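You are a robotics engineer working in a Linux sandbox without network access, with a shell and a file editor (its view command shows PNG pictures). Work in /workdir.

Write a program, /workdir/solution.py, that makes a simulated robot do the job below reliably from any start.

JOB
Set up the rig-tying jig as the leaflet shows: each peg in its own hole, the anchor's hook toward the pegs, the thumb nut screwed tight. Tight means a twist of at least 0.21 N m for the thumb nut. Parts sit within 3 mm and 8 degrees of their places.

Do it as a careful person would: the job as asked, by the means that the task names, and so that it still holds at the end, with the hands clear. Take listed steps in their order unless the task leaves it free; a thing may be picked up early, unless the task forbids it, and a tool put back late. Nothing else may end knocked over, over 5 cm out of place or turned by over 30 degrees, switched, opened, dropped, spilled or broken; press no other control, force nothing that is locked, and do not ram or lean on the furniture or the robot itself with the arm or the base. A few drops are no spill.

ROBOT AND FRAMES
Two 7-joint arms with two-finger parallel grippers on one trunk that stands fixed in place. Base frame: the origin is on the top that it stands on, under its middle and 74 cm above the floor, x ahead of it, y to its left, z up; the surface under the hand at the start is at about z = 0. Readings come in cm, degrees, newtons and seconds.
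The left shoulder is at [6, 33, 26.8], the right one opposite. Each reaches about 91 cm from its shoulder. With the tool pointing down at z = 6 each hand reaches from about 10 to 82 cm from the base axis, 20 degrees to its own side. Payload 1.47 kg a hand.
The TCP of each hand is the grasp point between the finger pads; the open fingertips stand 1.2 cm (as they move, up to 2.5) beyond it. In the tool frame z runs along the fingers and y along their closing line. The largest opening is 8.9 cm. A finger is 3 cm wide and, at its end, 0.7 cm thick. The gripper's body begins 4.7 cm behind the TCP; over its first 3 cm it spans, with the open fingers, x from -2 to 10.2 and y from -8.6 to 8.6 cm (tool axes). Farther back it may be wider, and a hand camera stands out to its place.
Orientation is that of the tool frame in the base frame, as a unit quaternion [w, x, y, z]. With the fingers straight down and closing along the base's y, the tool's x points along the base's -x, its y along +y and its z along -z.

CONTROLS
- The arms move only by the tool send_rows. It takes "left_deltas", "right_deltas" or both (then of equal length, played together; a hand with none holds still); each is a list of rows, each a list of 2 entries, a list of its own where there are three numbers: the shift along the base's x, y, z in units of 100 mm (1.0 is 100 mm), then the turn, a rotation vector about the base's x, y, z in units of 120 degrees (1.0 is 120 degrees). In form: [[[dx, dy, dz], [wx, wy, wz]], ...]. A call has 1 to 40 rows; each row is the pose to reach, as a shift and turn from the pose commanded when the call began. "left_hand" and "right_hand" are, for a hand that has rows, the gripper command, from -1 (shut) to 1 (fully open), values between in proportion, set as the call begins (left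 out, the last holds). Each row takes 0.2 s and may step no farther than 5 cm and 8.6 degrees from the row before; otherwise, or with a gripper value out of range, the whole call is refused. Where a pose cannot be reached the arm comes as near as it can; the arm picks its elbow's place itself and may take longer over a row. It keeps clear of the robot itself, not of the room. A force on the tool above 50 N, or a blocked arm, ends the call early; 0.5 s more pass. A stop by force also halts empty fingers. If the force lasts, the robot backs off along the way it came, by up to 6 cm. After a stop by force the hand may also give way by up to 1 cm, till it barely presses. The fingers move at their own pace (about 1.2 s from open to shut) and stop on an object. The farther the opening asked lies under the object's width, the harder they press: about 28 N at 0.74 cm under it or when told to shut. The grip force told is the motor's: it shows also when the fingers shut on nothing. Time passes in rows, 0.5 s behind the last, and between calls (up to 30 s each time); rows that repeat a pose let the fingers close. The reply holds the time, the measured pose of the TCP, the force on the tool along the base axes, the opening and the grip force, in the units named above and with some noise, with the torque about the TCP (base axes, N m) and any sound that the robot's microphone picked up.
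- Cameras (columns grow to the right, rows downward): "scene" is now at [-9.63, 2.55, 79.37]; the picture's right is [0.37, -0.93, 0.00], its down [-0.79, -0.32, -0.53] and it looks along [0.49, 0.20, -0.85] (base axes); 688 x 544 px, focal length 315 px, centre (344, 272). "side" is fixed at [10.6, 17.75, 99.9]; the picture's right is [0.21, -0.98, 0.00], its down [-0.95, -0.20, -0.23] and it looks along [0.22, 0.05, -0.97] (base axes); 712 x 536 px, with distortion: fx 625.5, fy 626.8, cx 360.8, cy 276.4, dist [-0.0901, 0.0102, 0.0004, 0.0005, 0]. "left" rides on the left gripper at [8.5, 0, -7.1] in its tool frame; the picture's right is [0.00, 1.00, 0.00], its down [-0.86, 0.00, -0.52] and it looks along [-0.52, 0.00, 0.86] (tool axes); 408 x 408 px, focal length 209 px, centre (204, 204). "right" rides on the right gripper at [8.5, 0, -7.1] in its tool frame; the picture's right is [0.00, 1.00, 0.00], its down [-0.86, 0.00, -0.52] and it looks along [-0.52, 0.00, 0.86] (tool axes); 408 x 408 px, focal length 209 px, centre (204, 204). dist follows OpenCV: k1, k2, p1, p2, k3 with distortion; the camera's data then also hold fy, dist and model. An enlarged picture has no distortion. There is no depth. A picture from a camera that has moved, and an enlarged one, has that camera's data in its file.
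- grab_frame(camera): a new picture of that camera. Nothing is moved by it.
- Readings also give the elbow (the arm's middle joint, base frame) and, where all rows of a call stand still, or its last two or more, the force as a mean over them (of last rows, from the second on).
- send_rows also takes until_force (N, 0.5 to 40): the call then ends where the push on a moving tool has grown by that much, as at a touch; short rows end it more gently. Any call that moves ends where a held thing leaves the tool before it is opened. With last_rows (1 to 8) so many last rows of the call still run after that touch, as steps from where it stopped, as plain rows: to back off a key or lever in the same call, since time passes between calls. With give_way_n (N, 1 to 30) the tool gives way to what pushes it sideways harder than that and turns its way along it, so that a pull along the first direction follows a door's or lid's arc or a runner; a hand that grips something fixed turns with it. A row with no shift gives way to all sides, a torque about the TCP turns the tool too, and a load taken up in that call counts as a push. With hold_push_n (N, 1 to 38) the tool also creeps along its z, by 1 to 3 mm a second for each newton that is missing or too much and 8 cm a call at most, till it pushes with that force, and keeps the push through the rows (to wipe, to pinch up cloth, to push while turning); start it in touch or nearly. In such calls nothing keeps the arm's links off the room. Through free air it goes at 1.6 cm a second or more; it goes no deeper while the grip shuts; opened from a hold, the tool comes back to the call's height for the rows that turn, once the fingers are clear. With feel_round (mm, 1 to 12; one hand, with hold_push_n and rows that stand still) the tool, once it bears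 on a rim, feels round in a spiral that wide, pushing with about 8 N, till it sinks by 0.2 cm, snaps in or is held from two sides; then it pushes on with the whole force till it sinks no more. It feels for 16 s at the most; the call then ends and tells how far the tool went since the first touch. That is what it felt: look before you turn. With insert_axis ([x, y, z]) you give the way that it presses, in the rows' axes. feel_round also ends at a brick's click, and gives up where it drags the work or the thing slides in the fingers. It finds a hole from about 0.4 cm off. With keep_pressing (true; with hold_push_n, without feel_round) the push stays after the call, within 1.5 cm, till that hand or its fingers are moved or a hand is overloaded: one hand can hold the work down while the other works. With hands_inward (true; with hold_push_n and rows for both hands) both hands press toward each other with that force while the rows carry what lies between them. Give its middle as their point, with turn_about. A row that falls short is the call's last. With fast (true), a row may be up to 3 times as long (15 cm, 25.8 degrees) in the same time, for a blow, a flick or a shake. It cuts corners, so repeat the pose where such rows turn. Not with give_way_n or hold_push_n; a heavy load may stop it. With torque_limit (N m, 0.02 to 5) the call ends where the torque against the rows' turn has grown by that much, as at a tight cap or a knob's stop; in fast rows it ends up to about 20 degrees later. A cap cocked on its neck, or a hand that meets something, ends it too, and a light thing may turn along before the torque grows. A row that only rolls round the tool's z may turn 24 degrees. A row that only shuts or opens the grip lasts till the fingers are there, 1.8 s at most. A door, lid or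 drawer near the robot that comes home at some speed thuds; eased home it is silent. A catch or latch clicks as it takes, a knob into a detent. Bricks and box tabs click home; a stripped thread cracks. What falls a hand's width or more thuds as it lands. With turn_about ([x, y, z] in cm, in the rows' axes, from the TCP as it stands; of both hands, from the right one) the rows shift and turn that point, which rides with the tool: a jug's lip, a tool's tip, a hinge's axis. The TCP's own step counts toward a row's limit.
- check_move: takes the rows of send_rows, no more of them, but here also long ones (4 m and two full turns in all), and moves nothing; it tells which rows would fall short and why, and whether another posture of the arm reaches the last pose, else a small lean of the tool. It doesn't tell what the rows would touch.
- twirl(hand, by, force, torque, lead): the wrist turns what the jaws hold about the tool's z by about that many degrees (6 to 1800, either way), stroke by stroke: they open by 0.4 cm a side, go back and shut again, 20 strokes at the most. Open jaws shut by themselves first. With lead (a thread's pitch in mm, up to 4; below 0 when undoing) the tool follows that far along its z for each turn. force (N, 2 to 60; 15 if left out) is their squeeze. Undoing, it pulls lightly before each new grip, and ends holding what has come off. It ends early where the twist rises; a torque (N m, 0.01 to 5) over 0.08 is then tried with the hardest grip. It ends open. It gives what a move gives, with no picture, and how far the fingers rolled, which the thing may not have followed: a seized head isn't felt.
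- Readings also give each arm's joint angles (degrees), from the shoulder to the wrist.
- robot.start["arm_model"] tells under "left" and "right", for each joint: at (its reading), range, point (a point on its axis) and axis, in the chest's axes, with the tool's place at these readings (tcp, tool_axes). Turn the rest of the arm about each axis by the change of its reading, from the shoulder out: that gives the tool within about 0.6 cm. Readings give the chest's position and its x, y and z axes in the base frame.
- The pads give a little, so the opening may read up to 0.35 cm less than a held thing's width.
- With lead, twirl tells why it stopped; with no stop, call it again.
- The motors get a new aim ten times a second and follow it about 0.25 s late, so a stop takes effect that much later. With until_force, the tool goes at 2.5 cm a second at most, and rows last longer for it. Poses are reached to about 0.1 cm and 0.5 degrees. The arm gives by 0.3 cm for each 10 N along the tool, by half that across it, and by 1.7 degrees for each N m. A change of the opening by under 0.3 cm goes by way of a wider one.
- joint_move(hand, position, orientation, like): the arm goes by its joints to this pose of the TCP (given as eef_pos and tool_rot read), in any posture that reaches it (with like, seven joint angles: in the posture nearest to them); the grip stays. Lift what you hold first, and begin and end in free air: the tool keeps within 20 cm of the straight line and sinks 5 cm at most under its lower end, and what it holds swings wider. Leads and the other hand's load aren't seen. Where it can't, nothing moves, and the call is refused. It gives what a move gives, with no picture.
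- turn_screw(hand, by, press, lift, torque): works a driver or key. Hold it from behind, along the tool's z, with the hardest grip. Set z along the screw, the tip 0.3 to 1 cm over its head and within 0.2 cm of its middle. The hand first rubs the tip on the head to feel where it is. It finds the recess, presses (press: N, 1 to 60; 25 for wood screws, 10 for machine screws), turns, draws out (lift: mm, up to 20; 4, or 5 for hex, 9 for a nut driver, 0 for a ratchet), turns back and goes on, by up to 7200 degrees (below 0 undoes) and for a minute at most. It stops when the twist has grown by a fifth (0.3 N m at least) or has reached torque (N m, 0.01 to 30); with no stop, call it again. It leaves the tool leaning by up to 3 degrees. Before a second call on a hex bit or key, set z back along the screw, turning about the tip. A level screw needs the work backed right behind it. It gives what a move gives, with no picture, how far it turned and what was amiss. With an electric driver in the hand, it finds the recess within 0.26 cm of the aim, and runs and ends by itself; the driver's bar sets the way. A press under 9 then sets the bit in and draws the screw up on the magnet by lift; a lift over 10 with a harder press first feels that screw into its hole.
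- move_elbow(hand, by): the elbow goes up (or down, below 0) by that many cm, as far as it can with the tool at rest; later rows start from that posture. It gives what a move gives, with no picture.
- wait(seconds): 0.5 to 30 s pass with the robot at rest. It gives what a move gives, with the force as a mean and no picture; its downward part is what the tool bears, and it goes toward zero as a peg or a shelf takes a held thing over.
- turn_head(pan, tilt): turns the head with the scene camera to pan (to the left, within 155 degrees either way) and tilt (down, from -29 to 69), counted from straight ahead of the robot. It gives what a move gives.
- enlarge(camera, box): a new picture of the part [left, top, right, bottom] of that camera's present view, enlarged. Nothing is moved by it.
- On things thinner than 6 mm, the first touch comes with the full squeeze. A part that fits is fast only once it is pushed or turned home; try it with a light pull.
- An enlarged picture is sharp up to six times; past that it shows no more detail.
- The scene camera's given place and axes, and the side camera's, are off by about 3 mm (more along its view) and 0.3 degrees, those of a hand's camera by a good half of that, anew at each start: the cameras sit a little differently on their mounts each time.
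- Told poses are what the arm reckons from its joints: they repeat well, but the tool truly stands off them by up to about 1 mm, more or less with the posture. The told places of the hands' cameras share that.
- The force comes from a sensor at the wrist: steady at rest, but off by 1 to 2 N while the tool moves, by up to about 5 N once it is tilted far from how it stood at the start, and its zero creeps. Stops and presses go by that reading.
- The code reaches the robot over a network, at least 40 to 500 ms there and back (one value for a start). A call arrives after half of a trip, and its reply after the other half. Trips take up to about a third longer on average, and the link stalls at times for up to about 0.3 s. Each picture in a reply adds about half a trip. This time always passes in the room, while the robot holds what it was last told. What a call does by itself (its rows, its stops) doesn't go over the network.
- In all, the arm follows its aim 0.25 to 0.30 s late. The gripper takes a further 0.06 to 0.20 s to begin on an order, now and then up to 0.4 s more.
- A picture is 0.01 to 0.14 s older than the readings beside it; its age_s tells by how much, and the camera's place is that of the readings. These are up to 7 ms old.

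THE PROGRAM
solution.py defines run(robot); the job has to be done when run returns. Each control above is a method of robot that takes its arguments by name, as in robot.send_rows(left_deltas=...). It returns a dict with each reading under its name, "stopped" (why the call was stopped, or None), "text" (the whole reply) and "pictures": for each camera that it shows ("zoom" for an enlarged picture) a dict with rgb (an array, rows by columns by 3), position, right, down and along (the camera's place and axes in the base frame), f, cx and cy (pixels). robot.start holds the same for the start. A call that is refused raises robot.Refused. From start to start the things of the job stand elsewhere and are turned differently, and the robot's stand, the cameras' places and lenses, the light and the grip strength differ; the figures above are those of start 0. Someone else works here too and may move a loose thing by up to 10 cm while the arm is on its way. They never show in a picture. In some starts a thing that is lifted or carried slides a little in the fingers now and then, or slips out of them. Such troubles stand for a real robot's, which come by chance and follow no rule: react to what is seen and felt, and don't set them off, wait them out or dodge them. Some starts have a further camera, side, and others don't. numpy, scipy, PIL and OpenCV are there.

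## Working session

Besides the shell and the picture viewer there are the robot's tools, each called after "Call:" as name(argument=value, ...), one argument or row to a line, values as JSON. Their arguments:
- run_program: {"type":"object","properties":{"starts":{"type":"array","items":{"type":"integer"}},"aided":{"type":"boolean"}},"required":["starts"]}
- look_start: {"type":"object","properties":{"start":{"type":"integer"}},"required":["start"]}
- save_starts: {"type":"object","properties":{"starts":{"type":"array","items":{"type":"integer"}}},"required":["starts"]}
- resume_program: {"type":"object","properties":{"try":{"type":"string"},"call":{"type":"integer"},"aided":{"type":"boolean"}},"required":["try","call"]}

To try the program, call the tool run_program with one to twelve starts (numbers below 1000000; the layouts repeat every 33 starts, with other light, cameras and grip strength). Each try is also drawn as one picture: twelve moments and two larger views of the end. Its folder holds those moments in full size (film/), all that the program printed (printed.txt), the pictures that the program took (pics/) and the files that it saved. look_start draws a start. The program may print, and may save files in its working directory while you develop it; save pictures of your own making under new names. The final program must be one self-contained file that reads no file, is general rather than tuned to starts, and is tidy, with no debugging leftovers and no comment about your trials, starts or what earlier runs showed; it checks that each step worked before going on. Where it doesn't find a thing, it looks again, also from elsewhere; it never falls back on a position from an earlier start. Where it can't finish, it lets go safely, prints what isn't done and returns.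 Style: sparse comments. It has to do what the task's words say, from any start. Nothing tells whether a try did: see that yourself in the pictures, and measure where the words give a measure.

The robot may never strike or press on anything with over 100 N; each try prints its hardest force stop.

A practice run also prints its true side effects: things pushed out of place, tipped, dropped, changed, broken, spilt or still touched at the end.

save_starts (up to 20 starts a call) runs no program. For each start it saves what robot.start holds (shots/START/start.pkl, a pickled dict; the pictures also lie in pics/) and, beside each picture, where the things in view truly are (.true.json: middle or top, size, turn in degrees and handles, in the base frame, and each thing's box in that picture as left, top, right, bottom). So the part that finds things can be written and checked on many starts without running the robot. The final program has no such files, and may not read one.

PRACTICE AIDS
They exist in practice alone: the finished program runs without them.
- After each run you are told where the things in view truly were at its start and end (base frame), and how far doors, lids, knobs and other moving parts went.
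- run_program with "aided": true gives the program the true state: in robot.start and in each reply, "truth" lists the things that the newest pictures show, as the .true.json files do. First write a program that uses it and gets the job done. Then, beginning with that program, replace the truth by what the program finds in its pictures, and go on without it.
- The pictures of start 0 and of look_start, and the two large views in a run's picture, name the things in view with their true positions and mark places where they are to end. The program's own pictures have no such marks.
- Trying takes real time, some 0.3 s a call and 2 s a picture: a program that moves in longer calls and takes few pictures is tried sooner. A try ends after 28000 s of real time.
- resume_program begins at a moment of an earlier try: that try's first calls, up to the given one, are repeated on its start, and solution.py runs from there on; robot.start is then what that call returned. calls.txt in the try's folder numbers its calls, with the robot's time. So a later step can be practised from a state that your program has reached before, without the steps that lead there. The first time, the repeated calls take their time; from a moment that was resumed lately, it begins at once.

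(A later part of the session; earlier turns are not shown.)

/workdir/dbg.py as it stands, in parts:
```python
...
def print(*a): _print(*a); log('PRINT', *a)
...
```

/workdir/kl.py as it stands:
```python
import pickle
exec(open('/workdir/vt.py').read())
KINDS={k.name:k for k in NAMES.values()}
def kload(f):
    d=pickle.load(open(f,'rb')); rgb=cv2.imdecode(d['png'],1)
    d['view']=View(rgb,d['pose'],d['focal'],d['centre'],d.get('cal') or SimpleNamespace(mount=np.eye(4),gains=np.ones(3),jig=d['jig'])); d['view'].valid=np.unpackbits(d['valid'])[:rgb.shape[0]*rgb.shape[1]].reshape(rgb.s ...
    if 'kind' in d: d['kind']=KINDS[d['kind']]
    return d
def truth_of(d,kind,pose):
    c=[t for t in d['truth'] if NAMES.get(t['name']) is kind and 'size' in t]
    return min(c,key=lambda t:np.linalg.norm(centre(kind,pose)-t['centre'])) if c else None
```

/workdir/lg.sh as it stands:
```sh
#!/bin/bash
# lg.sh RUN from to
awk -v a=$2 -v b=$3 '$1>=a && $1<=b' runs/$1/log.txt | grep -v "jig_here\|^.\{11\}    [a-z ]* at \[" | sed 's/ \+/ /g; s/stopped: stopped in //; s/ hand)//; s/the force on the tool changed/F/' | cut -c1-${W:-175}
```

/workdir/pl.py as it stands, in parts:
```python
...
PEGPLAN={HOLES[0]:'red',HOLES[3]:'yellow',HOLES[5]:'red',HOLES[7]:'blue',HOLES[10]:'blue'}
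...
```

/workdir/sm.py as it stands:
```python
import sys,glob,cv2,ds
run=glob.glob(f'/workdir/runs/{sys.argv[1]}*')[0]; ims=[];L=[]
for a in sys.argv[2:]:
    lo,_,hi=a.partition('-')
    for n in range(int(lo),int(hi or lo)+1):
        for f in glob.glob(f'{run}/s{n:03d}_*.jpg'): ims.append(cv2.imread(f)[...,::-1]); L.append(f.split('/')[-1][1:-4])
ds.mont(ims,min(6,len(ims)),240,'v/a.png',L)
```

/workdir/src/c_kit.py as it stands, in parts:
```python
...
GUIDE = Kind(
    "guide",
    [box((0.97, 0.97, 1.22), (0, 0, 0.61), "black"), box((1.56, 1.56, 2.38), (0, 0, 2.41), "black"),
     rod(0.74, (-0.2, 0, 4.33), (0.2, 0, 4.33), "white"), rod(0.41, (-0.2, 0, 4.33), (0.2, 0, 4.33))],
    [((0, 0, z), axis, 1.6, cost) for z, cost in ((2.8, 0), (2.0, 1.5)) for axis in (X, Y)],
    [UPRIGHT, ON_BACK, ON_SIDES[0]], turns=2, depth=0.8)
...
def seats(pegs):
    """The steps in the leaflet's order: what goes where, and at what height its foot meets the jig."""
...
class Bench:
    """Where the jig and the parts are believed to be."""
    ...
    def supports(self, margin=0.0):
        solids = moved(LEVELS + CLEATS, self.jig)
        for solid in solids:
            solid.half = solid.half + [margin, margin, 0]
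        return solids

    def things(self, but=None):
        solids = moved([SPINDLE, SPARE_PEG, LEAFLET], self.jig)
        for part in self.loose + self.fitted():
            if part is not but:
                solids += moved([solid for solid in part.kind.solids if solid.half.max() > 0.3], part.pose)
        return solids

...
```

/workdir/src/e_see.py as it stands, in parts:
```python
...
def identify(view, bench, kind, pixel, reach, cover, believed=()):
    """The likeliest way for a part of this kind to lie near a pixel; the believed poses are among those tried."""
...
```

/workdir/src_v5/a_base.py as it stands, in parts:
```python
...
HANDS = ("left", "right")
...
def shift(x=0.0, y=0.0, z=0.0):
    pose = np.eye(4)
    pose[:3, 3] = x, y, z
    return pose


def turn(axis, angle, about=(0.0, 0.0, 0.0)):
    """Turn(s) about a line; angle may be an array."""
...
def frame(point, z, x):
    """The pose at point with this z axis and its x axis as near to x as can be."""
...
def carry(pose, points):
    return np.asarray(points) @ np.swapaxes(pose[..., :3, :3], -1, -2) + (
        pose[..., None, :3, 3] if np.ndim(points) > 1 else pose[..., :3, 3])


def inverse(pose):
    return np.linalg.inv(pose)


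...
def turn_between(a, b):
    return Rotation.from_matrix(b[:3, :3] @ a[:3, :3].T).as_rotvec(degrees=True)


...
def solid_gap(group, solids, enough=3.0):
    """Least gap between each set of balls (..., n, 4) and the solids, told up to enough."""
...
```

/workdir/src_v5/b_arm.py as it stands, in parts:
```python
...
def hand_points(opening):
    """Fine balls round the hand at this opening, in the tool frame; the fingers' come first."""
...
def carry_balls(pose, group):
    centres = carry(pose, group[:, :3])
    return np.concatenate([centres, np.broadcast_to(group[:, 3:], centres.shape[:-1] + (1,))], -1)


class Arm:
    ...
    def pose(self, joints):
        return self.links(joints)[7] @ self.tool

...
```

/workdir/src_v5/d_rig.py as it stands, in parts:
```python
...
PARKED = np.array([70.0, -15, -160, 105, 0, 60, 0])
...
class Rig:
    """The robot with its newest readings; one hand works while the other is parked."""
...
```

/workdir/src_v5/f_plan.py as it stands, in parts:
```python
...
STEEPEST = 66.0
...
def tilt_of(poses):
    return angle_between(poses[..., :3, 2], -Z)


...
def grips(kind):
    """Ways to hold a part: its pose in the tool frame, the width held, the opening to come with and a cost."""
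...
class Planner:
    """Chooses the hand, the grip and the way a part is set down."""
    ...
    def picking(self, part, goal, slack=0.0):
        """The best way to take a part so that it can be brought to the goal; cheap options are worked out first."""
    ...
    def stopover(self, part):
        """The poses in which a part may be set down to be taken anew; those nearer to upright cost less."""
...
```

```bash
cd /workdir && cat pl.py; cat t_why2.py; W=210 ./lg.sh 024_start106 85 128 | grep -v "spot " | head -40;  W=210 ./lg.sh 024_start109 316 480 | grep -v "FILL" | head -50 | cut -c1-150
```

```text
import sys,os
exec(open('/workdir/kl.py').read())
PEGPLAN={HOLES[0]:'red',HOLES[3]:'yellow',HOLES[5]:'red',HOLES[7]:'blue',HOLES[10]:'blue'}
class R: start=pickle.load(open('/workdir/shots/2/start.pkl','rb'))
def world(run):
    bench=Bench(); bench.seats=seats(PEGPLAN); rig=Rig(R,bench); eyes=Eyes(rig,bench)
    for h in HANDS: rig.now[h+'_joint angles']=PARKED
    cache=f'/workdir/runs/{run}/world.pkl'
    if not os.path.exists(cache):
        for f in sorted(glob.glob(f'/workdir/runs/{run}/k*'))[:5]:
            if 'spot' not in f: break
            d=kload(f); bench.jig=d['jig']; eyes.spot(d['view'],d['cover'])
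        pickle.dump((bench.jig,[(p.kind.name,p.pose) for p in bench.loose]),open(cache,'wb'))
    bench.jig,L=pickle.load(open(cache,'rb')); bench.loose=[SimpleNamespace(kind=KINDS[k],pose=p,score=9,edges=.8,paint=.8,seat=None) for k,p in L]
    return bench,rig,eyes,Planner(rig,bench)
def nearest_part(bench,x,y): return min(bench.loose,key=lambda p:np.hypot(*(where(p)[:2]-[x,y])))
__name__='x'
exec(open('/workdir/t_lim.py').read())
print(np.vstack(rig.arms['left'].body(PARKED)[:3]).round(1)[3:13].tolist())
for hand,p,yaws in (('left',[16.7,29.6,2.9],(40,-140)),('right',[16.7,29.6,2.9],(40,-140)),('left',[16.9,38.6,2.9],(-15,165)),('left',[27.4,31.5,14],range(0,360,45)),('left',[18.3,39.2,5],(-60,120))):
  for yaw in yaws:
    for z in (0,9)[:1+(p[2]<9)]:
        t=frame(np.add(p,[0,0,z]),-Z,turn(Z,yaw)[:3,0]); arm=rig.arms[hand]; q=arm.postures(t); g=rig.robot_gap(hand,arm.body(q),rig.parked[other_hand(hand)]); i=g.argmax(); print(hand,p,z,yaw,q[i].round(),least(hand,q[i],PARKED,3))
 85 197 check anchor home True lift -0.06 at [30.27 28.24 4.08] tilt 0 yaw -89 ERR [ 0.07 0.04 -0.02] (tilt 0 yaw -90.0) sc 9.8 e 0.79 p 0.55 #11
 85 197 FILL guide 0
 85 197 plan 1s guide left cost 2.1 tilt 0 w 1.6/3.2 aside 0.00 gc 0.0 gap 8.4 tcp [48.06 28.83 5.74]
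 88 203 refresh guide at [48.13 28.81 3.73] tilt 0 yaw -156 ERR [ 0.03 0.11 -0.07] (tilt 0 yaw -156.0) sc 15.0 e 0.90 p 0.74 #12
 93 212 closed guide moved [-0.04 0.07 0. ] [ 0.7 -0. -0.2] at [48.15 28.87 3.73] tilt 1 yaw 24 ERR [ 0.05 0.07 -0.07] (tilt 1 yaw -156.0) sc 11.2 e 0.86 p 0.44 #13
 95 215 in_hand guide moved [-0.01 -0.02 0.02] [ 0.1 -0. -0. ] at [48.13 28.86 11.79] tilt 1 yaw 24 ERR [ 0.03 0.06 -0.11] (tilt 1 yaw -156.0) sc 10.1 e 0.82 p 0.37 #14
 95 215 taken, opening 1.58 force 25.2
 97 218 TROUBLE in joint_move joint_move was refused (it found no way there; nothing moved)
 97 218 from [134. -30. -78. 128. 101. -40. 58.] [49. 7. 23.] to [111. -26. -64. 139. 29. 3. 74.] [45. -6. 30.] gaps [8.9 8.9 9. 9. 9. ] open 1.58
 98 218 TROUBLE in joint_move joint_move was refused (it found no way there; nothing moved)
 98 218 from [134. -30. -78. 128. 101. -40. 58.] [49. 7. 23.] to [123. -28. -71. 134. 65. -19. 66.] [51. -1. 31.] gaps [8.9 8.9 8.9 9. 9. ] open 1.58
 102 226 PRINT CHAOS drop guide at [39. 12. 9.] tilt 16
 104 230 PRINT Trying again: dropped on purpose.
 105 231 FILL guide 1
 113 237 plan 0s guide None
 113 237 plan 2s guide stopover None
 113 237 plan 2s guide stopover SLACK None
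 117 265 refresh guide at [38.31 8.87 1.98] tilt 90 yaw -7 ERR [ 0.01 0.07 -0.02] (tilt 90 yaw -7.0) sc 15.0 e 0.81 p 0.65 #16
 117 265 plan 0s guide None
 117 265 plan 2s guide stopover None
 117 265 plan 2s guide stopover SLACK None
 117 265 plan 2s brake disc stopover right cost 0.6 tilt 0 w 3.2/4.8 aside 0.00 gc 0.0 gap 8.8 tcp [42.21 6.14 4.19]
 121 278 refresh brake disc at [42.1 6.13 2.2 ] tilt 0 yaw -0 ERR [-0.1 0.13 -0. ] (tilt 0 yaw -90.0) sc 14.1 e 0.85 p 0.83 #17
 127 291 in_hand brake disc moved [-0. -0.04 0.01] [ 0. 0. -0.] at [42.09 6.16 10.04] tilt 0 yaw 179 ERR [-0.11 0.06 -0.06] (tilt 0 yaw -90.0) sc 8.8 e 0.82 p 0.46 #18
 127 291 taken, opening 3.2 force 13.1
 316 779 spot 8.0s #47 eye [-9.48 -0.2 79.33] missing []
 316 779 plan 1s anchor None
 316 779 plan 3s anchor stopover None
 316 779 plan 3s anchor stopover SLACK None
 320 829 refresh anchor at [ 54.45 -14.37 1.12] tilt 64 yaw -114 ERR [ 5.35 -16.97 -2.28] (tilt 0 yaw -6.0) sc 1.7 e 0.39 p 0.45 #48
 321 829 spot 3.4s #49 eye [58.95 -6.7 18.67] missing ['anchor']
 321 829 PRINT Trying again: the anchor is not where it was.
 330 842 spot 16.8s #50 eye [-9.48 -0.2 79.33] missing ['anchor']
 334 870 spot 6.5s #51 eye [25.57 12.36 25.39] missing ['anchor']
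 338 885 spot 7.7s #52 eye [25.46 2.3 25.47] missing ['anchor']
 346 910 spot 3.6s #53 eye [22.27 54.15 25.88] missing ['anchor']
 355 930 spot 3.6s #54 eye [ 27.77 -46.47 25.39] missing ['anchor']
 364 942 spot 7.3s #55 eye [-9.48 -0.2 79.33] missing ['anchor']
 369 942 spot 5.6s #56 eye [-9.48 -0.2 79.33] missing ['anchor']
 372 942 spot 4.7s #57 eye [-9.48 -0.2 79.33] missing ['anchor']
 375 942 spot 7.7s #58 eye [-9.48 -0.2 79.33] missing []
 375 942 plan 1s anchor right cost 1.9 tilt 0 w 2.0/3.6 aside 0.00 gc 0.0 gap 8.8 tcp [48.43 2.61 5.74]
 379 981 refresh anchor at [49.23 2.47 3.34] tilt 0 yaw -7 ERR [ 0.13 -0.13 -0.06] (tilt 0 yaw -6.0) sc 11.1 e 0.83 p 0.62 #59
 384 991 closed anchor moved [-0.06 -0.02 0. ] [0.3 0.3 0.4] at [49.29 2.46 3.34] tilt 0 yaw -7 ERR [ 0.19 -0.14 -0.06] (tilt 1 yaw -7.0) sc 9.3 e 0.7
 385 994 TROUBLE in send_rows a part slipped out of the fingers
 385 994 PRINT Trying again: a part slipped out of the fingers.
 395 1003 spot 17.2s #61 eye [-9.48 -0.2 79.33] missing []
 395 1003 plan 1s anchor right cost 8.9 tilt 60 w 2.0/3.6 aside -1.00 gc 1.9 gap 10.1 tcp [44.3 3.98 4.06]
 400 1032 refresh anchor at [46.87 3.3 2.83] tilt 90 yaw -47 ERR [ 0.27 -0.2 -0.07] (tilt 90 yaw -48.0) sc 11.1 e 0.60 p 0.82 #62
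 407 1045 closed anchor moved [-0.04 0.04 -0.06] [-0. -0.3 -0.1] at [46.78 3.25 2.82] tilt 90 yaw -7 ERR [ 0.28 -0.15 -0.08] (tilt 90 yaw -85.0) sc 12
 409 1048 in_hand anchor moved [-0.04 -0.01 0.02] [ 0.1 -0.1 -0. ] at [46.74 3.26 12.54] tilt 90 yaw -4 ERR [ 0.24 -0.14 -0.06] (tilt 90 yaw -88.0) sc
 409 1048 taken, opening 2.0 force 22.9
 412 1053 in_hand anchor moved [-0.11 -0.05 -0.14] [-1. -3.3 -0.7] at [30.26 18.02 12.04] tilt 3 yaw -89 ERR [ 0.06 0.02 -0.06] (tilt 1 yaw -90.0) sc 
 415 1059 in_hand anchor moved [-0.01 -0.01 -0.02] [ 0.1 0.1 -0. ] at [30.33 18.08 6.05] tilt 0 yaw -90 ERR [ 0.03 0.08 -0.05] (tilt 4 yaw -91.0) sc 8
 418 1064 send_rows {'until_force': 6.3} row 13 (right: the force on the tool change pos [30.24 17.14 7.41] F [-0.5 -0.2 0.9] []
 419 1068 send_rows {'hold_push_n': 9} row 2 (right: it sank and bears again, or i pos [30.17 17.24 6.19] F [0. 0.7 0.6] []
 419 1068 inserted lift -0.04
 423 1070 check anchor home True lift -0.10 at [30.26 18.12 4.05] tilt 0 yaw -91 ERR [ 0.06 -0.08 -0.05] (tilt 0 yaw -91.0) sc 8.3 e 0.75 p 0.55 #69
 423 1070 plan 1s guide right cost 1.3 tilt 0 w 1.6/3.2 aside 0.00 gc 0.0 gap 8.9 tcp [ 39.02 -20.98 5.74]
 426 1077 refresh guide at [ 39.05 -21. 3.73] tilt 0 yaw -36 ERR [ 0.05 -0.1 -0.07] (tilt 0 yaw 143.0) sc 15.6 e 0.86 p 0.87 #70
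 431 1086 closed guide moved [-0.02 0.01 0. ] [ 0.4 -0.3 -0. ] at [ 39.03 -21. 3.73] tilt 1 yaw 144 ERR [ 0.03 -0.1 -0.07] (tilt 1 yaw 143.0) sc 7.5 e
 433 1089 in_hand guide moved [-0.01 0.01 0.04] [-0. -0.1 0. ] at [ 39. -20.97 11.83] tilt 1 yaw 144 ERR [ 0. -0.07 -0.07] (tilt 1 yaw 143.0) sc 7.5 e
 433 1089 taken, opening 1.6 force 20.4
 435 1092 in_hand guide moved [-0. -0.09 0. ] [ 0.1 -0. -0. ] at [30.27 -6.65 11.74] tilt 0 yaw 90 ERR [ 0.07 -0.15 -0.06] (tilt 1 yaw 90.0) sc 6.9 e 
 438 1096 in_hand guide moved [-0.01 -0.07 -0.04] [ 0.1 -0.1 -0. ] at [30.38 -6.79 6.54] tilt 1 yaw 90 ERR [ 0.08 -0.09 0.04] (tilt 0 yaw 89.0) sc 8.1
 444 1107 send_rows {'until_force': 6.3} row 22 (right: the force on the tool change pos [30.25 -6.74 6.43] F [-1.2 0. 0.4] []
 444 1107 inserted lift -0.05
 448 1110 check guide home True lift -0.06 at [30.31 -6.75 4.45] tilt 0 yaw -90 ERR [ 0.11 -0.15 -0.05] (tilt 0 yaw 90.0) sc 7.3 e 0.77 p 0.40 #77
 448 1110 plan 4s red peg right cost 1.5 tilt 0 w 1.4/3.0 aside 0.00 gc 0.0 gap 9.9 tcp [21.94 7.61 5.94]
 451 1119 refresh red peg at [22.05 7.56 3.43] tilt 0 yaw -0 ERR [ 0.15 -0.14 -0.07] (tilt 0 yaw 73.0) sc 10.2 e 0.83 p 0.88 #78
 456 1128 closed red peg moved [-0.04 -0.03 0. ] [ 0.3 -0. -0. ] at [22.01 7.58 3.43] tilt 0 yaw 123 ERR [ 0.11 -0.12 -0.07] (tilt 0 yaw 73.0) sc 6.3 
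 458 1130 in_hand red peg moved [-0.01 0. -0.02] [ 0. -0.1 -0. ] at [21.99 7.61 11.55] tilt 0 yaw 123 ERR [ 0.09 -0.09 -0.05] (tilt 0 yaw 73.0) sc 7.7
 458 1130 taken, opening 1.36 force 21.2
 460 1133 in_hand red peg moved [-0. 0.04 -0.01] [-0.1 -0. -0. ] at [33.05 14.89 11.57] tilt 0 yaw 135 ERR [ 0.15 -0.11 0.07] (tilt 0 yaw 85.0) sc 7.4
 463 1137 in_hand red peg moved [-0.01 0.03 -0. ] [-0. -0. -0.] at [33.04 14.83 6.11] tilt 0 yaw 135 ERR [ 0.14 -0.07 0.01] (tilt 0 yaw 85.0) sc 7.2 e
```

```bash
cd /workdir && python sm.py 024_start106 16 20 22 23 119 120 && cat > /tmp/p1.py <<'EOF'
exec(open('/workdir/pl.py').read())
d=kload('/workdir/runs/024_start106/k022_ref.pkl')
bench=Bench(); bench.seats=seats(PEGPLAN); rig=Rig(R,bench)
for h in HANDS: rig.now[h+'_joint angles']=PARKED
bench.jig=d['jig']; P=Planner(rig,bench)
part=identify(d['view'],bench,GUIDE,d['pixel'],1.5,d['cover']); bench.loose=[part]
print(inverse(bench.jig)@part.pose)
kind=GUIDE
poses=part.pose@kind.twins
n=0
for g in grips(kind):
    tools=poses@inverse(g.pose); ok=(np.abs(tools[:,2,1])<.5)&(tilt_of(tools)<STEEPEST)
    for t in tools[ok]:
        group=carry_balls(t[None],np.vstack([hand_points(g.width)[:31],hand_points(g.width)[38:69],hand_points(g.opening)]))
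        under=solid_gap(group,bench.supports(.12),.5)[0]; beside=solid_gap(group,bench.things(part),1.5)[0]
        if under>0.06 and beside>.22: n+=1; 
        if under>0.0 and n<8: print(tilt_of(t).round(),g.aside,g.opening,round(g.cost,1),under.round(2),beside.round(2))
print(n)
print(P.picking(part,P.stopover(part)))
EOF
python /tmp/p1.py
```

```text
[[ 0.02 -0.    1.    0.82]
 [ 1.   -0.   -0.02  8.27]
 [ 0.    1.    0.    1.98]
 [ 0.    0.    0.    1.  ]]
0
None
```

View /workdir/v/a.png

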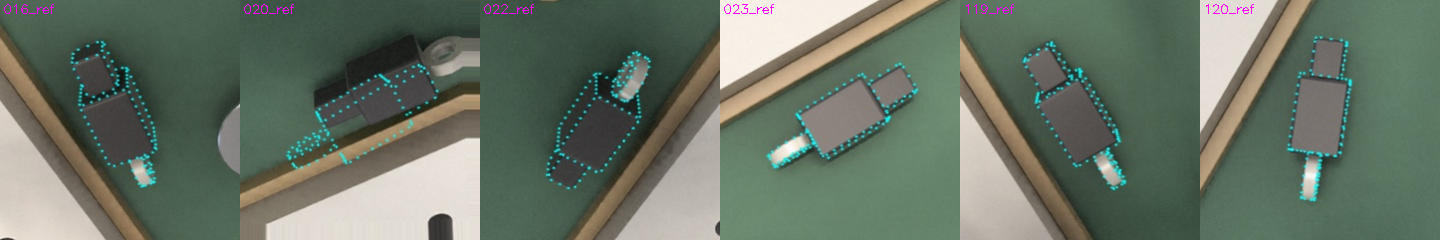

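```bash
cd /workdir && grep -n "CHAOS" runs/024_start78/log.txt; W=200 ./lg.sh 024_start78 440 620 | grep -v "spot " | head -70
```

```text
136: 281   515 PRINT CHAOS drop spool at [39.  7. 11.] tilt 15
160: 334   613 PRINT CHAOS drop brake disc at [34.  6. 11.] tilt 46
 490 863 plan 2s brake disc left cost 12.0 tilt 0 w 3.2/4.8 aside 0.00 gc 3.4 gap 9.4 tcp [34.26 6.05 5.64]
 494 872 refresh brake disc at [34.25 6.07 3.29] tilt 0 yaw -0 ERR [ 0.05 -0.03 -0.01] (tilt 0 yaw 75.0) sc 7.6 e 0.72 p 0.41 #102
 501 884 TROUBLE in send_rows a part slipped out of the fingers
 501 884 PRINT Trying again: a part slipped out of the fingers.
 503 887 FILL brake disc 5
 514 894 plan 2s brake disc left cost 13.3 tilt 0 w 3.2/4.8 aside 0.00 gc 3.4 gap 9.4 tcp [34.45 6.02 5.64]
 518 909 refresh brake disc at [34.34 5.99 3.3 ] tilt 0 yaw 0 ERR [-0.16 -0.01 0. ] (tilt 0 yaw 74.0) sc 3.3 e 0.52 p 0.33 #104
 519 909 PRINT Trying again: the brake disc is not where it was.
 519 909 FILL brake disc 6
```

```bash
cd /workdir && W=200 ./lg.sh 024_start78 334 490 | grep -v "spot " | head -50; W=200 ./lg.sh 024_start78 519 1100 | grep -v "spot " | head -60; grep -n "^49[4-9] \|^50[0-2] " runs/024_start78/calls.txt; tail -22 runs/024_start78/slides.txt
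```

```text
 334 613 PRINT CHAOS drop brake disc at [34. 6. 11.] tilt 46
 336 616 PRINT Trying again: dropped on purpose.
 337 617 FILL brake disc 1
 374 684 plan 2s brake disc right cost 12.7 tilt 0 w 3.2/4.8 aside 0.00 gc 3.4 gap 9.4 tcp [34.04 6.21 5.64]
 379 694 refresh brake disc at [33.98 6.19 3.3 ] tilt 0 yaw -0 ERR [-0.12 -0.01 -0. ] (tilt 0 yaw 77.0) sc 9.2 e 0.82 p 0.40 #87
 383 702 TROUBLE in send_rows a part slipped out of the fingers
 383 702 PRINT Trying again: a part slipped out of the fingers.
 385 705 FILL brake disc 2
 396 712 plan 2s brake disc left cost 13.1 tilt 0 w 3.2/4.8 aside 0.00 gc 3.4 gap 9.5 tcp [34.03 6.23 5.64]
 400 725 refresh brake disc at [34.13 6.17 3.3 ] tilt 0 yaw -0 ERR [ 0.13 -0.03 0. ] (tilt 0 yaw 77.0) sc 5.1 e 0.62 p 0.33 #89
 405 734 TROUBLE in send_rows a part slipped out of the fingers
 405 734 PRINT Trying again: a part slipped out of the fingers.
 407 737 FILL brake disc 3
 418 744 plan 2s brake disc left cost 13.0 tilt 0 w 3.2/4.8 aside 0.00 gc 3.4 gap 9.4 tcp [34.06 6.28 5.64]
 422 759 refresh brake disc at [34.16 6.2 3.3 ] tilt 0 yaw -0 ERR [ 0.06 -0.1 0. ] (tilt 0 yaw 77.0) sc 5.0 e 0.62 p 0.33 #91
 427 768 TROUBLE in send_rows a part slipped out of the fingers
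 427 768 PRINT Trying again: a part slipped out of the fingers.
 429 771 FILL brake disc 4
 490 863 plan 2s brake disc left cost 12.0 tilt 0 w 3.2/4.8 aside 0.00 gc 3.4 gap 9.4 tcp [34.26 6.05 5.64]
 519 909 PRINT Trying again: the brake disc is not where it was.
 519 909 FILL brake disc 6
 648 1147 plan 2s brake disc left cost 11.9 tilt 0 w 3.2/4.8 aside 0.00 gc 3.4 gap 8.9 tcp [49.45 34.94 3.64]
 652 1154 refresh brake disc at [49.58 34.9 0.82] tilt 27 yaw 0 ERR [15.08 28.9 -2.48] (tilt 0 yaw 74.0) sc -1.7 e 0.31 p 0.22 #130
 653 1154 PRINT Trying again: the brake disc is not where it was.
 653 1154 FILL brake disc 7
 807 1441 PRINT Trying again: the brake disc was not found.
 807 1441 FILL brake disc 8
 843 1504 plan 2s brake disc right cost 12.9 tilt 0 w 3.2/4.8 aside 0.00 gc 3.4 gap 9.1 tcp [34.45 6.02 5.64]
 848 1515 refresh brake disc at [34.36 5.98 3.29] tilt 0 yaw -0 ERR [-0.14 -0.02 -0.01] (tilt 0 yaw 74.0) sc 8.4 e 0.78 p 0.39 #165
 853 1525 TROUBLE in send_rows a part slipped out of the fingers
 853 1525 PRINT Trying again: a part slipped out of the fingers.
 855 1528 FILL brake disc 9
 892 1592 plan 2s brake disc right cost 12.9 tilt 0 w 3.2/4.8 aside 0.00 gc 3.4 gap 9.1 tcp [34.46 6.11 5.64]
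 897 1603 refresh brake disc at [34.4 6.12 3.29] tilt 0 yaw -0 ERR [-0.1 0.02 -0.01] (tilt 0 yaw 79.0) sc 8.6 e 0.78 p 0.40 #171
 903 1614 TROUBLE in send_rows a part slipped out of the fingers
 903 1614 PRINT Trying again: a part slipped out of the fingers.
 905 1617 FILL brake disc 10
 941 1684 plan 2s brake disc right cost 12.4 tilt 0 w 3.2/4.8 aside 0.00 gc 3.4 gap 9.4 tcp [34.37 6.13 5.64]
 946 1695 refresh brake disc at [34.29 6.1 3.29] tilt 0 yaw -0 ERR [-0.11 -0. -0.01] (tilt 0 yaw 81.0) sc 8.4 e 0.78 p 0.40 #177
 951 1704 TROUBLE in send_rows a part slipped out of the fingers
 951 1704 PRINT Trying again: a part slipped out of the fingers.
 953 1707 FILL brake disc 11
 989 1774 plan 2s brake disc right cost 12.3 tilt 0 w 3.2/4.8 aside 0.00 gc 3.4 gap 9.4 tcp [34.36 6.14 5.64]
 994 1786 refresh brake disc at [34.28 6.1 3.29] tilt 0 yaw -0 ERR [-0.12 0. -0.01] (tilt 0 yaw 82.0) sc 8.6 e 0.79 p 0.40 #183
1001 1798 TROUBLE in send_rows a part slipped out of the fingers
1001 1798 PRINT Trying again: a part slipped out of the fingers.
1003 1801 PRINT Stopped because the brake disc could not be fitted. Not done: brake disc, thumb nut.
1006 1808 END
494:494 871.8 s enlarge
495:495 872.2 s check_move
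496:496 873.4 s send_rows
497:497 878.7 s send_rows
498:498 879.8 s send_rows
499:499 880.9 s send_rows
500:500 882.5 s send_rows
501:501 883.7 s send_rows
502:502 885.2 s send_rows
left step 0.35 {'until_force': 6} way [-0.01  0.   -7.53] miss [-0.01 -0.01 -0.  ] [-0.02 -0.03 -0.08]
left step 2.00 {} way [0.   0.   4.06] miss [-0.03  0.    0.01] [-0.1  -0.06 -0.  ]
left step 0.20 {} way [0.03 0.04 0.  ] miss [-0.03 -0.04 -0.01] [ 0.05 -0.07  0.29]
left step 0.35 {'until_force': 6} way [ 0.03  0.04 -7.46] miss [0.06 0.11 0.08] [ 0.05 -0.07  0.29]
left step 0.20 {} way [-0.06 -0.11 -0.08] miss [ 0.07  0.01 -0.01] [ 0.18  0.4  -0.32]
left step 0.20 {} way [-0.07 -0.01  0.01] miss [-0.05 -0.08 -0.02] [-0.36 -0.04 -0.32]
left step 2.00 {} way [0.   0.   4.56] miss [-0.05  0.    0.03] [0. 0. 0.]
right step 0.35 {'until_force': 6} way [-0.03 -0.01 -7.46] miss [ 0.08  0.02 -0.  ] [ 0.04 -0.08  0.01]
right step 0.20 {} way [-0.08 -0.02  0.  ] miss [-0.01  0.03  0.02] [ 0.04 -0.08  0.01]
right step 2.00 {} way [0.   0.   4.94] miss [-0.06 -0.02  0.01] [0. 0. 0.]
right step 0.35 {'until_force': 6} way [-0.    0.   -7.47] miss [ 0.07 -0.04  0.04] [0.09 0.07 0.04]
right step 0.20 {} way [-0.07  0.04 -0.04] miss [-0.05  0.07 -0.05] [-0.38  0.    0.04]
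right step 0.20 {} way [ 0.05 -0.07  0.05] miss [ 0.05 -0.03  0.06] [ 0.14 -0.03  0.04]
right step 2.00 {} way [0.  0.  4.9] miss [-0.08 -0.05  0.01] [0. 0. 0.]
right step 0.20 {} way [-0.08 -0.05  0.  ] miss [-0.03 -0.04  0.02] [ 0.29 -0.06  0.3 ]
right step 0.35 {'until_force': 6} way [ 0.03  0.04 -7.48] miss [0.04 0.01 0.03] [ 0.24  0.04 -0.11]
right step 2.00 {} way [0.   0.   4.94] miss [-0.04  0.02  0.04] [0. 0. 0.]
right step 0.20 {} way [-0.09 -0.06  0.  ] miss [-0.02 -0.05 -0.01] [ 0.3  -0.32  0.28]
right step 0.35 {'until_force': 6} way [ 0.02  0.05 -7.46] miss [0.04 0.06 0.03] [-0.02  0.02  0.02]
right step 0.20 {} way [-0.04 -0.06 -0.03] miss [-0.07 -0.04  0.07] [-0.02  0.02  0.02]
right step 0.20 {} way [ 0.07  0.04 -0.07] miss [ 0.04 -0.04 -0.08] [-0.02  0.02  0.02]
right step 2.00 {} way [0.   0.   4.63] miss [-0.04  0.    0.05] [0. 0. 0.]
```

```bash
cd /workdir && grep -H "plan .*\(brake disc\|felt pad\).* gc [1-9]" runs/0{1,2}*/log.txt | grep -v start78 | sed 's/ \+/ /g' | cut -c1-170; grep -H CHAOS runs/024*/log.txt | cut -c1-110; grep -n "fingertip\|finger_tip" p_phys.py | head
```

```text
runs/023_start49/log.txt: 337 626 plan 3s felt pad right cost 10.8 tilt 0 w 4.0/5.6 aside 0.00 gc 3.4 gap 9.0 tcp [ 39.13 -11.94 3.62]
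runs/024_start102/log.txt: 239 380 plan 2s felt pad right cost 12.1 tilt 0 w 4.0/5.6 aside 0.00 gc 3.4 gap 9.0 tcp [30.95 11.98 5.62]
runs/024_start109/log.txt: 609 1395 plan 4s felt pad stopover right cost 5.9 tilt 0 w 4.0/5.6 aside 0.35 gc 3.5 gap 9.0 tcp [21.87 17.45 3.62]
runs/024_start109/log.txt: 630 1451 plan 3s felt pad right cost 10.4 tilt 0 w 4.0/5.6 aside 0.00 gc 3.4 gap 9.3 tcp [ 42.71 -18.1 3.62]
runs/024_start102/log.txt: 224   368 PRINT CHAOS drop felt pad at [28. 11. 11.] tilt 38
runs/024_start102/log.txt: 275   463 PRINT CHAOS drop spool at [22.  1. 11.] tilt 10
runs/024_start102/log.txt: 351   600 PRINT CHAOS drop thumb nut at [48. -6. 10.] tilt 59
runs/024_start106/log.txt: 102   226 PRINT CHAOS drop guide at [39. 12.  9.] tilt 16
runs/024_start109/log.txt: 597  1384 PRINT CHAOS drop felt pad at [23. 17. 11.] tilt 31
runs/024_start109/log.txt: 673  1543 PRINT CHAOS drop spool at [ 23. -12.  11.] tilt 33
runs/024_start109/log.txt: 749  1690 PRINT CHAOS drop thumb nut at [34. -7. 10.] tilt 63
runs/024_start66/log.txt: 110   225 PRINT CHAOS drop guide at [40. 21.  9.] tilt 5
runs/024_start66/log.txt: 359   690 PRINT CHAOS drop spool at [44.  8. 11.] tilt 16
runs/024_start66/log.txt: 438   837 PRINT CHAOS drop thumb nut at [27.  2. 10.] tilt 59
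runs/024_start72/log.txt: 135   247 PRINT CHAOS drop blue peg at [ 28. -20.  10.] tilt 25
runs/024_start72/log.txt: 177   323 PRINT CHAOS drop yellow peg at [28. -6. 10.] tilt 32
runs/024_start72/log.txt: 377   689 PRINT CHAOS drop thumb nut at [24. 24. 10.] tilt 56
runs/024_start78/log.txt: 281   515 PRINT CHAOS drop spool at [39.  7. 11.] tilt 15
runs/024_start78/log.txt: 334   613 PRINT CHAOS drop brake disc at [34.  6. 11.] tilt 46
```

```bash
cd /workdir && cat > solution.py <<'EOF'
import numpy as np
def run(robot):
    def show(tag, r): print(tag, r['left_eef_pos'], r['left_ft_force'], r['left_grip_width'], r['left_finger_force'], r.get('stopped'), [(t['centre'], t['tilt']) for t in r.get('truth') or [] if t['name']=='brake disc'])
    def move(dz, n, **o):
        rows=[[[0,0,dz/10*(i+1)/n],[0,0,0]] for i in range(n)]
        return robot.send_rows(left_deltas=rows+rows[-1:], **o)
    def grip(w, **o): return robot.send_rows(left_deltas=[[[0,0,0],[0,0,0]]], left_hand=2*w/8.9-1, **o)
    show('start', robot.start)
    r=move(-0.6,12,until_force=3); show('touch',r)
    r=robot.wait(seconds=0.5); show('wait',r)
    r=grip(2.75); show('shut',r)
    r=robot.wait(seconds=0.5); show('wait',r)
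    r=move(4,3); show('lift',r)
    r=move(-3.5,6); show('down',r)
    r=grip(4.0); r=robot.wait(seconds=0.5); show('open',r)
    r=move(-1.2,20,until_force=3); show('touch',r)
    r=grip(2.75); show('shut',r)
    r=robot.wait(seconds=0.5); show('wait',r)
    r=move(4,3); show('lift',r)
EOF
```

```text
(no output)
```

Call:
resume_program(
  try="024_start78",
  call=381,
  aided=true,
)

```text
start 78: the program ran to its end; ended at 722 s after 12 calls; force stops 0; side effects: none; picture: runs/025_start78/film.png
truly, at the start (base frame, cm): red peg middle [43.3, 28.1, 3.5], turned 98.0 degrees; blue peg middle [44.8, 4.8, 3.5], turned -67.0 degrees; yellow peg middle [39.5, 6.4, 3.5], turned 162.0 degrees; blue peg middle [40.3, 26.5, 3.5], turned -71.0 degrees; red peg middle [17.0, -4.4, 2.3], turned -113.0 degrees; hook anchor middle [22.0, 40.4, 1.0], turned 176.0 degrees; line guide middle [20.1, 25.7, 3.8], turned 128.0 degrees; felt pad middle [24.7, -20.5, 2.3], turned -90.0 degrees; leader spool middle [42.6, -24.2, 2.3], turned 135.0 degrees; brake disc middle [42.2, -4.0, 2.2], turned -90.0 degrees; thumb nut middle [47.8, 19.7, 2.0], turned -121.0 degrees; green peg middle [29.7, 32.0, 3.6], turned -90.0 degrees; jig leaflet middle [62.7, 3.0, 13.3], turned -90.0 degrees; jig base middle [30.2, 3.0, 4.2], turned -90.0 degrees; jig kit board middle [35.2, 3.0, 1.3], turned -90.0 degrees; yellow reel cloth middle [62.4, 33.5, 1.4], its own corners [[54.8, 42.9, 0.1], [53.9, 26.5, 0.1], [68.3, 25.3, 0.1], [69.6, 43.9, 0.1]], 37% lying open
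truly, at the end (base frame, cm): red peg middle [33.0, 15.1, 4.2], turned 38.0 degrees; blue peg middle [27.4, 11.4, 4.2], turned -66.0 degrees; yellow peg middle [33.0, 4.3, 4.2], turned 164.0 degrees; blue peg middle [27.5, 0.7, 4.2], turned -88.0 degrees; red peg middle [33.1, -2.9, 4.2], turned -49.0 degrees; hook anchor middle [30.2, 18.2, 4.1], turned -90.0 degrees; line guide middle [30.3, -6.5, 4.5], turned 90.0 degrees; felt pad middle [30.2, -11.6, 3.4], turned -58.0 degrees; leader spool middle [30.2, -11.5, 4.6], turned 13.0 degrees; brake disc middle [34.1, 6.2, 3.3], turned 77.0 degrees; thumb nut middle [47.8, 19.7, 2.0], turned -121.0 degrees; jig kit board middle [35.2, 3.0, 1.3], turned -90.0 degrees; jig base middle [30.2, 3.1, 4.2], turned -90.0 degrees; green peg middle [29.7, 32.0, 3.6], turned -90.0 degrees; jig leaflet middle [62.7, 3.0, 13.3], turned -90.0 degrees; yellow reel cloth middle [62.4, 33.5, 1.4], its own corners [[54.8, 42.9, 0.1], [53.9, 26.5, 0.1], [68.3, 25.3, 0.1], [69.6, 43.9, 0.1]], 37% lying open
start [6.1, 86.94, 19.51] [0.0, -0.2, 0.4] 3.04 0.0 None [([34.1, 6.2, 3.3], 0)]
touch [6.11, 86.9, 18.92] [-0.1, -0.3, 0.5] 3.04 0.2 None [([34.1, 6.2, 3.3], 0)]
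wait [6.11, 86.9, 18.93] [-0.1, -0.1, 0.5] 3.04 0.0 None [([34.1, 6.2, 3.3], 0)]
shut [6.11, 86.9, 18.92] [-0.1, -0.2, 0.6] 2.76 0.1 None [([34.1, 6.2, 3.3], 0)]
wait [6.11, 86.9, 18.93] [-0.2, -0.1, 0.5] 2.76 0.1 None [([34.1, 6.2, 3.3], 0)]
lift [6.11, 86.9, 22.93] [0.1, -0.3, 0.6] 2.76 0.1 None [([34.1, 6.2, 3.3], 0)]
down [6.06, 86.92, 19.36] [-0.1, 0.0, 0.6] 2.76 0.1 None [([34.1, 6.2, 3.3], 0)]
open [6.06, 86.92, 19.37] [0.0, -0.2, 0.6] 3.96 0.1 None [([34.1, 6.2, 3.3], 0)]
touch [6.08, 86.88, 18.24] [0.0, -0.3, 0.6] 3.91 0.2 None [([34.1, 6.2, 3.3], 0)]
shut [6.08, 86.88, 18.24] [0.0, -0.3, 0.7] 2.71 0.1 None [([34.1, 6.2, 3.3], 0)]
wait [6.08, 86.88, 18.24] [0.0, -0.2, 0.6] 2.71 0.0 None [([34.1, 6.2, 3.3], 0)]
lift [6.09, 86.91, 22.23] [-0.1, -0.4, 0.5] 2.76 0.1 None [([34.1, 6.2, 3.3], 0)]
```

```bash
cd /workdir && sed -i 's/left_/right_/g' solution.py && sed -n 378,384p runs/024_start78/calls.txt
```

```text
378 693.6 s send_rows
379 693.9 s enlarge
380 694.2 s check_move
381 699.5 s send_rows
382 701.1 s send_rows
383 702.2 s send_rows
384 703.6 s send_rows
```

Call:
resume_program(
  try="024_start78",
  call=381,
  aided=true,
)

```text
start 78: the program ran to its end; ended at 718 s after 12 calls; force stops 0; side effects: none; picture: runs/026_start78/film.png
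truly, at the start (base frame, cm): red peg middle [43.3, 28.1, 3.5], turned 98.0 degrees; blue peg middle [44.8, 4.8, 3.5], turned -67.0 degrees; yellow peg middle [39.5, 6.4, 3.5], turned 162.0 degrees; blue peg middle [40.3, 26.5, 3.5], turned -71.0 degrees; red peg middle [17.0, -4.4, 2.3], turned -113.0 degrees; hook anchor middle [22.0, 40.4, 1.0], turned 176.0 degrees; line guide middle [20.1, 25.7, 3.8], turned 128.0 degrees; felt pad middle [24.7, -20.5, 2.3], turned -90.0 degrees; leader spool middle [42.6, -24.2, 2.3], turned 135.0 degrees; brake disc middle [42.2, -4.0, 2.2], turned -90.0 degrees; thumb nut middle [47.8, 19.7, 2.0], turned -121.0 degrees; green peg middle [29.7, 32.0, 3.6], turned -90.0 degrees; jig leaflet middle [62.7, 3.0, 13.3], turned -90.0 degrees; jig base middle [30.2, 3.0, 4.2], turned -90.0 degrees; jig kit board middle [35.2, 3.0, 1.3], turned -90.0 degrees; yellow reel cloth middle [62.4, 33.5, 1.4], its own corners [[54.8, 42.9, 0.1], [53.9, 26.5, 0.1], [68.3, 25.3, 0.1], [69.6, 43.9, 0.1]], 37% lying open
truly, at the end (base frame, cm): red peg middle [33.1, 15.1, 4.2], turned 38.0 degrees; blue peg middle [27.4, 11.4, 4.2], turned -66.0 degrees; yellow peg middle [33.0, 4.3, 4.2], turned 166.0 degrees; blue peg middle [27.5, 0.7, 4.2], turned -88.0 degrees; red peg middle [33.1, -2.9, 4.2], turned -49.0 degrees; hook anchor middle [30.2, 18.2, 4.1], turned -90.0 degrees; line guide middle [30.3, -6.5, 4.5], turned 90.0 degrees; leader spool middle [30.2, -11.5, 4.6], turned 13.0 degrees; brake disc middle [34.3, 6.7, 3.3], turned 79.0 degrees; thumb nut middle [47.8, 19.7, 2.0], turned -121.0 degrees; jig kit board middle [35.2, 3.0, 1.3], turned -90.0 degrees; jig base middle [30.2, 3.1, 4.2], turned -90.0 degrees; green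 peg middle [29.7, 32.0, 3.6], turned -90.0 degrees; jig leaflet middle [62.7, 3.0, 13.3], turned -90.0 degrees; red boot sock middle [17.7, 54.4, 0.5], its own corners (two of the hem, then the upper outer ends) [[35.7, 50.1, 0.8], [18.3, 62.8, 0.3], [-1.6, 52.8, 0.3], [2.0, 46.5, 1.2]], the middle of its top edge [20.5, 53.3, 0.6], 100% lying open; yellow reel cloth middle [62.4, 33.5, 1.4], its own corners [[54.8, 42.9, 0.1], [53.9, 26.5, 0.1], [68.3, 25.3, 0.1], [69.6, 43.9, 0.1]], 37% lying open
start [33.99, 6.22, 5.59] [0.1, -0.2, -0.3] 4.71 0.1 None [([34.1, 6.2, 3.3], 0)]
touch [34.02, 6.2, 5.53] [0.0, -0.4, 0.6] 4.76 0.4 stopped in row 8 (right hand): the force on the tool changed by as much as was asked; the commanded pose now lies on the row's line, as far along as the tool got [([34.1, 6.2, 3.3], 0)]
wait [34.02, 6.2, 5.53] [-0.1, -0.5, 0.4] 4.76 0.1 None [([34.1, 6.2, 3.3], 0)]
shut [34.1, 6.2, 5.69] [1.0, -1.0, 2.9] 3.2 9.7 None [([34.1, 6.2, 3.3], 2)]
wait [34.1, 6.2, 5.69] [1.1, -1.2, 2.8] 3.2 9.8 None [([34.1, 6.2, 3.3], 2)]
lift [34.03, 6.27, 7.26] [0.9, 0.3, 1.1] 2.76 0.0 stopped in row 3 (right hand): the held thing left the tool; the commanded pose is now the measured one [([33.9, 6.3, 3.3], 0)]
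down [34.23, 6.62, 5.78] [-8.2, -11.0, 40.5] 3.13 9.6 None [([34.2, 6.7, 3.3], 0)]
open [34.28, 6.62, 5.93] [0.2, -0.4, -0.3] 3.96 0.0 None [([34.2, 6.8, 3.3], 0)]
touch [34.24, 6.67, 5.62] [-0.7, -1.7, 3.2] 3.96 0.3 stopped in row 2 (right hand): the force on the tool changed by as much as was asked; the commanded pose now lies on the row's line, as far along as the tool got [([34.2, 6.8, 3.3], 0)]
shut [34.25, 6.69, 5.71] [-0.6, -1.3, 3.5] 3.15 9.5 None [([34.3, 6.7, 3.3], 0)]
wait [34.25, 6.69, 5.71] [-0.5, -1.2, 3.4] 3.15 9.4 None [([34.3, 6.7, 3.3], 0)]
lift [34.33, 6.81, 7.33] [0.9, 0.6, 1.6] 2.76 0.1 stopped in row 3 (right hand): the held thing left the tool; the commanded pose is now the measured one [([34.3, 6.7, 3.3], 0)]
```

```bash
cd /workdir && cat src/a_base.py src/b_arm.py > p_disc_base.py && cat > p_disc.py <<'EOF'

def run(robot):
    S=SimpleNamespace(r=robot.start)
    def call(name,**a):
        S.r=getattr(robot,name)(**a); return S.r
    def pose():
        p=shift(*S.r['right_eef_pos']); p[:3,:3]=Rotation.from_quat(np.roll(S.r['right_tool_rot'],-1)).as_matrix(); return p
    def disc(): return [(t['centre'], t['tilt']) for t in S.r.get('truth') or [] if t['name']=='brake disc'][0]
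    def slide(p,step=1.0,**o):
        h=pose(); way,spin=p[:3,3]-h[:3,3],turn_between(h,p); n=int(min(max(np.linalg.norm(way)/step,np.linalg.norm(spin)/5)+1,38))
        rows=np.linspace(0,[way/10,spin/120],n+1)[1:].tolist(); return call('send_rows',right_deltas=rows+rows[-1:],**o)
    def grip(w,n=1,**o): return call('send_rows',right_deltas=[[[0,0,0],[0,0,0]]]*n, right_hand=max(2*w/8.9-1,-1), **o)
    def st(): return 'z%.2f F%.0f w%.2f f%.0f'%(S.r['right_eef_pos'][2],S.r['right_ft_force'][2],S.r['right_grip_width'],S.r['right_finger_force'])+str(disc())
    base=pose(); base=frame(base[:3,3],-Z,base[:3,0])
    slide(shift(z=2)@base)
    for pitch,push,w in ((0,15,2.75),(0,30,2.75),(0,30,0),(0,5,3.0),(10,8,2.75),(25,8,2.75),(-25,8,2.75),(-45,8,2.75)):
        c=np.array(disc()[0]); c[2]=3.2
        t=base@turn(Y,pitch); t[:3,3]=0
        corner=carry(t,[1.5*np.sign(t[2,0])*-1*bool(pitch),0,2.49]); t[:3,3]=c-corner
        grip(4.0); slide(shift(z=2)@t); slide(shift(z=.4)@t,.3,until_force=4); slide(shift(z=-.6)@t,.06,until_force=3); a=st()
        grip(4.0,4,hold_push_n=push); b=st()
        grip(w,6,hold_push_n=push); c=st()
        slide(shift(z=2)@pose(),.15); d=st()
        print(pitch,push,w,'|',a,'|',b,'|',c,'|',d, 'HELD'*(S.r['right_finger_force']>2.5))
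        if S.r['right_finger_force']>2.5: slide(shift(z=-3)@pose(),.1,until_force=3)
        grip(4.0); slide(shift(z=2)@pose())
EOF
cat p_disc_base.py p_disc.py > solution.py
```

```text
(no output)
```

Call:
resume_program(
  try="024_start78",
  call=381,
  aided=true,
)

```text
start 78: the program ran to its end; ended at 850 s after 76 calls; force stops 0; side effects: none; picture: runs/027_start78/film.png
truly, at the start (base frame, cm): red peg middle [43.3, 28.1, 3.5], turned 98.0 degrees; blue peg middle [44.8, 4.8, 3.5], turned -67.0 degrees; yellow peg middle [39.5, 6.4, 3.5], turned 162.0 degrees; blue peg middle [40.3, 26.5, 3.5], turned -71.0 degrees; red peg middle [17.0, -4.4, 2.3], turned -113.0 degrees; hook anchor middle [22.0, 40.4, 1.0], turned 176.0 degrees; line guide middle [20.1, 25.7, 3.8], turned 128.0 degrees; felt pad middle [24.7, -20.5, 2.3], turned -90.0 degrees; leader spool middle [42.6, -24.2, 2.3], turned 135.0 degrees; brake disc middle [42.2, -4.0, 2.2], turned -90.0 degrees; thumb nut middle [47.8, 19.7, 2.0], turned -121.0 degrees; green peg middle [29.7, 32.0, 3.6], turned -90.0 degrees; jig leaflet middle [62.7, 3.0, 13.3], turned -90.0 degrees; jig base middle [30.2, 3.0, 4.2], turned -90.0 degrees; jig kit board middle [35.2, 3.0, 1.3], turned -90.0 degrees; yellow reel cloth middle [62.4, 33.5, 1.4], its own corners [[54.8, 42.9, 0.1], [53.9, 26.5, 0.1], [68.3, 25.3, 0.1], [69.6, 43.9, 0.1]], 37% lying open
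truly, at the end (base frame, cm): red peg middle [33.1, 15.1, 4.2], turned 38.0 degrees; blue peg middle [27.4, 11.5, 4.2], turned -66.0 degrees; yellow peg middle [33.0, 4.2, 4.2], turned 103.0 degrees; blue peg middle [27.5, 0.7, 4.2], turned -88.0 degrees; red peg middle [33.1, -2.9, 4.2], turned -49.0 degrees; hook anchor middle [30.3, 18.2, 4.1], turned -90.0 degrees; line guide middle [30.3, -6.5, 4.5], turned 90.0 degrees; leader spool middle [30.2, -11.5, 4.6], turned 13.0 degrees; brake disc middle [33.6, 6.4, 3.3], turned 96.0 degrees; thumb nut middle [47.8, 19.7, 2.0], turned -121.0 degrees; jig kit board middle [35.2, 3.0, 1.3], turned -90.0 degrees; jig base middle [30.3, 3.1, 4.2], turned -90.0 degrees; green peg middle [29.7, 32.0, 3.6], turned -90.0 degrees; jig leaflet middle [62.7, 3.0, 13.3], turned -90.0 degrees; red boot sock middle [17.7, 54.4, 0.5], its own corners (two of the hem, then the upper outer ends) [[35.7, 50.1, 0.8], [18.3, 62.8, 0.3], [-1.6, 52.8, 0.3], [2.0, 46.5, 1.2]], the middle of its top edge [20.5, 53.3, 0.6], 100% lying open; yellow reel cloth middle [62.4, 33.5, 1.4], its own corners [[54.8, 42.9, 0.1], [53.9, 26.5, 0.1], [68.3, 25.3, 0.1], [69.6, 43.9, 0.1]], 37% lying open
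0 15 2.75 | z5.59 F0 w3.96 f0([34.1, 6.2, 3.3], 0) | z5.57 F15 w4.05 f2([34.1, 6.2, 3.3], 0) | z5.66 F15 w3.20 f11([34.4, 6.1, 3.3], 0) | z5.95 F0 w2.71 f0([34.0, 6.2, 3.3], 0) 
0 30 2.75 | z5.58 F0 w4.00 f0([34.0, 6.2, 3.3], 0) | z5.54 F32 w4.28 f7([34.0, 6.2, 3.3], 0) | z5.65 F30 w3.20 f13([34.1, 6.3, 3.3], 1) | z5.93 F0 w2.69 f0([33.8, 6.3, 3.3], 0) 
0 30 0 | z5.59 F0 w4.00 f0([33.8, 6.3, 3.3], 0) | z5.52 F32 w4.23 f7([33.8, 6.3, 3.3], 0) | z5.68 F30 w3.20 f27([34.0, 6.5, 3.3], 0) | z5.88 F-0 w0.00 f22([34.3, 6.0, 3.3], 0) HELD
0 5 3.0 | z5.60 F1 w4.00 f1([33.7, 6.5, 3.3], 0) | z5.59 F4 w4.00 f1([33.7, 6.5, 3.3], 0) | z5.66 F6 w3.20 f4([33.7, 6.5, 3.3], 0) | z7.40 F-0 w3.20 f3([33.7, 6.4, 5.0], 3) HELD
10 8 2.75 | z5.81 F1 w4.05 f0([33.7, 6.4, 3.3], 0) | z5.80 F8 w4.07 f1([33.7, 6.4, 3.3], 0) | z5.89 F8 w2.99 f6([33.7, 6.4, 3.3], 0) | z6.14 F0 w2.76 f1([33.7, 6.4, 3.3], 0) 
25 8 2.75 | z5.99 F1 w3.96 f0([33.7, 6.4, 3.3], 0) | z5.97 F7 w3.96 f1([33.7, 6.4, 3.3], 0) | z6.05 F9 w3.04 f5([33.6, 6.5, 3.3], 0) | z6.36 F0 w2.81 f0([33.7, 6.5, 3.3], 0) 
-25 8 2.75 | z6.02 F0 w4.00 f0([33.7, 6.5, 3.3], 0) | z6.00 F10 w4.05 f1([33.7, 6.5, 3.3], 0) | z6.09 F10 w3.08 f8([33.5, 6.6, 3.3], 0) | z6.36 F-0 w2.76 f0([33.6, 6.4, 3.3], 0) 
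-45 8 2.75 | z5.98 F1 w3.96 f0([33.6, 6.4, 3.3], 0) | z6.00 F7 w3.96 f1([33.6, 6.4, 3.3], 0) | z6.04 F9 w3.13 f8([33.5, 6.4, 3.3], 0) | z7.51 F-0 w3.04 f8([33.6, 6.3, 4.8], 10) HELD
```

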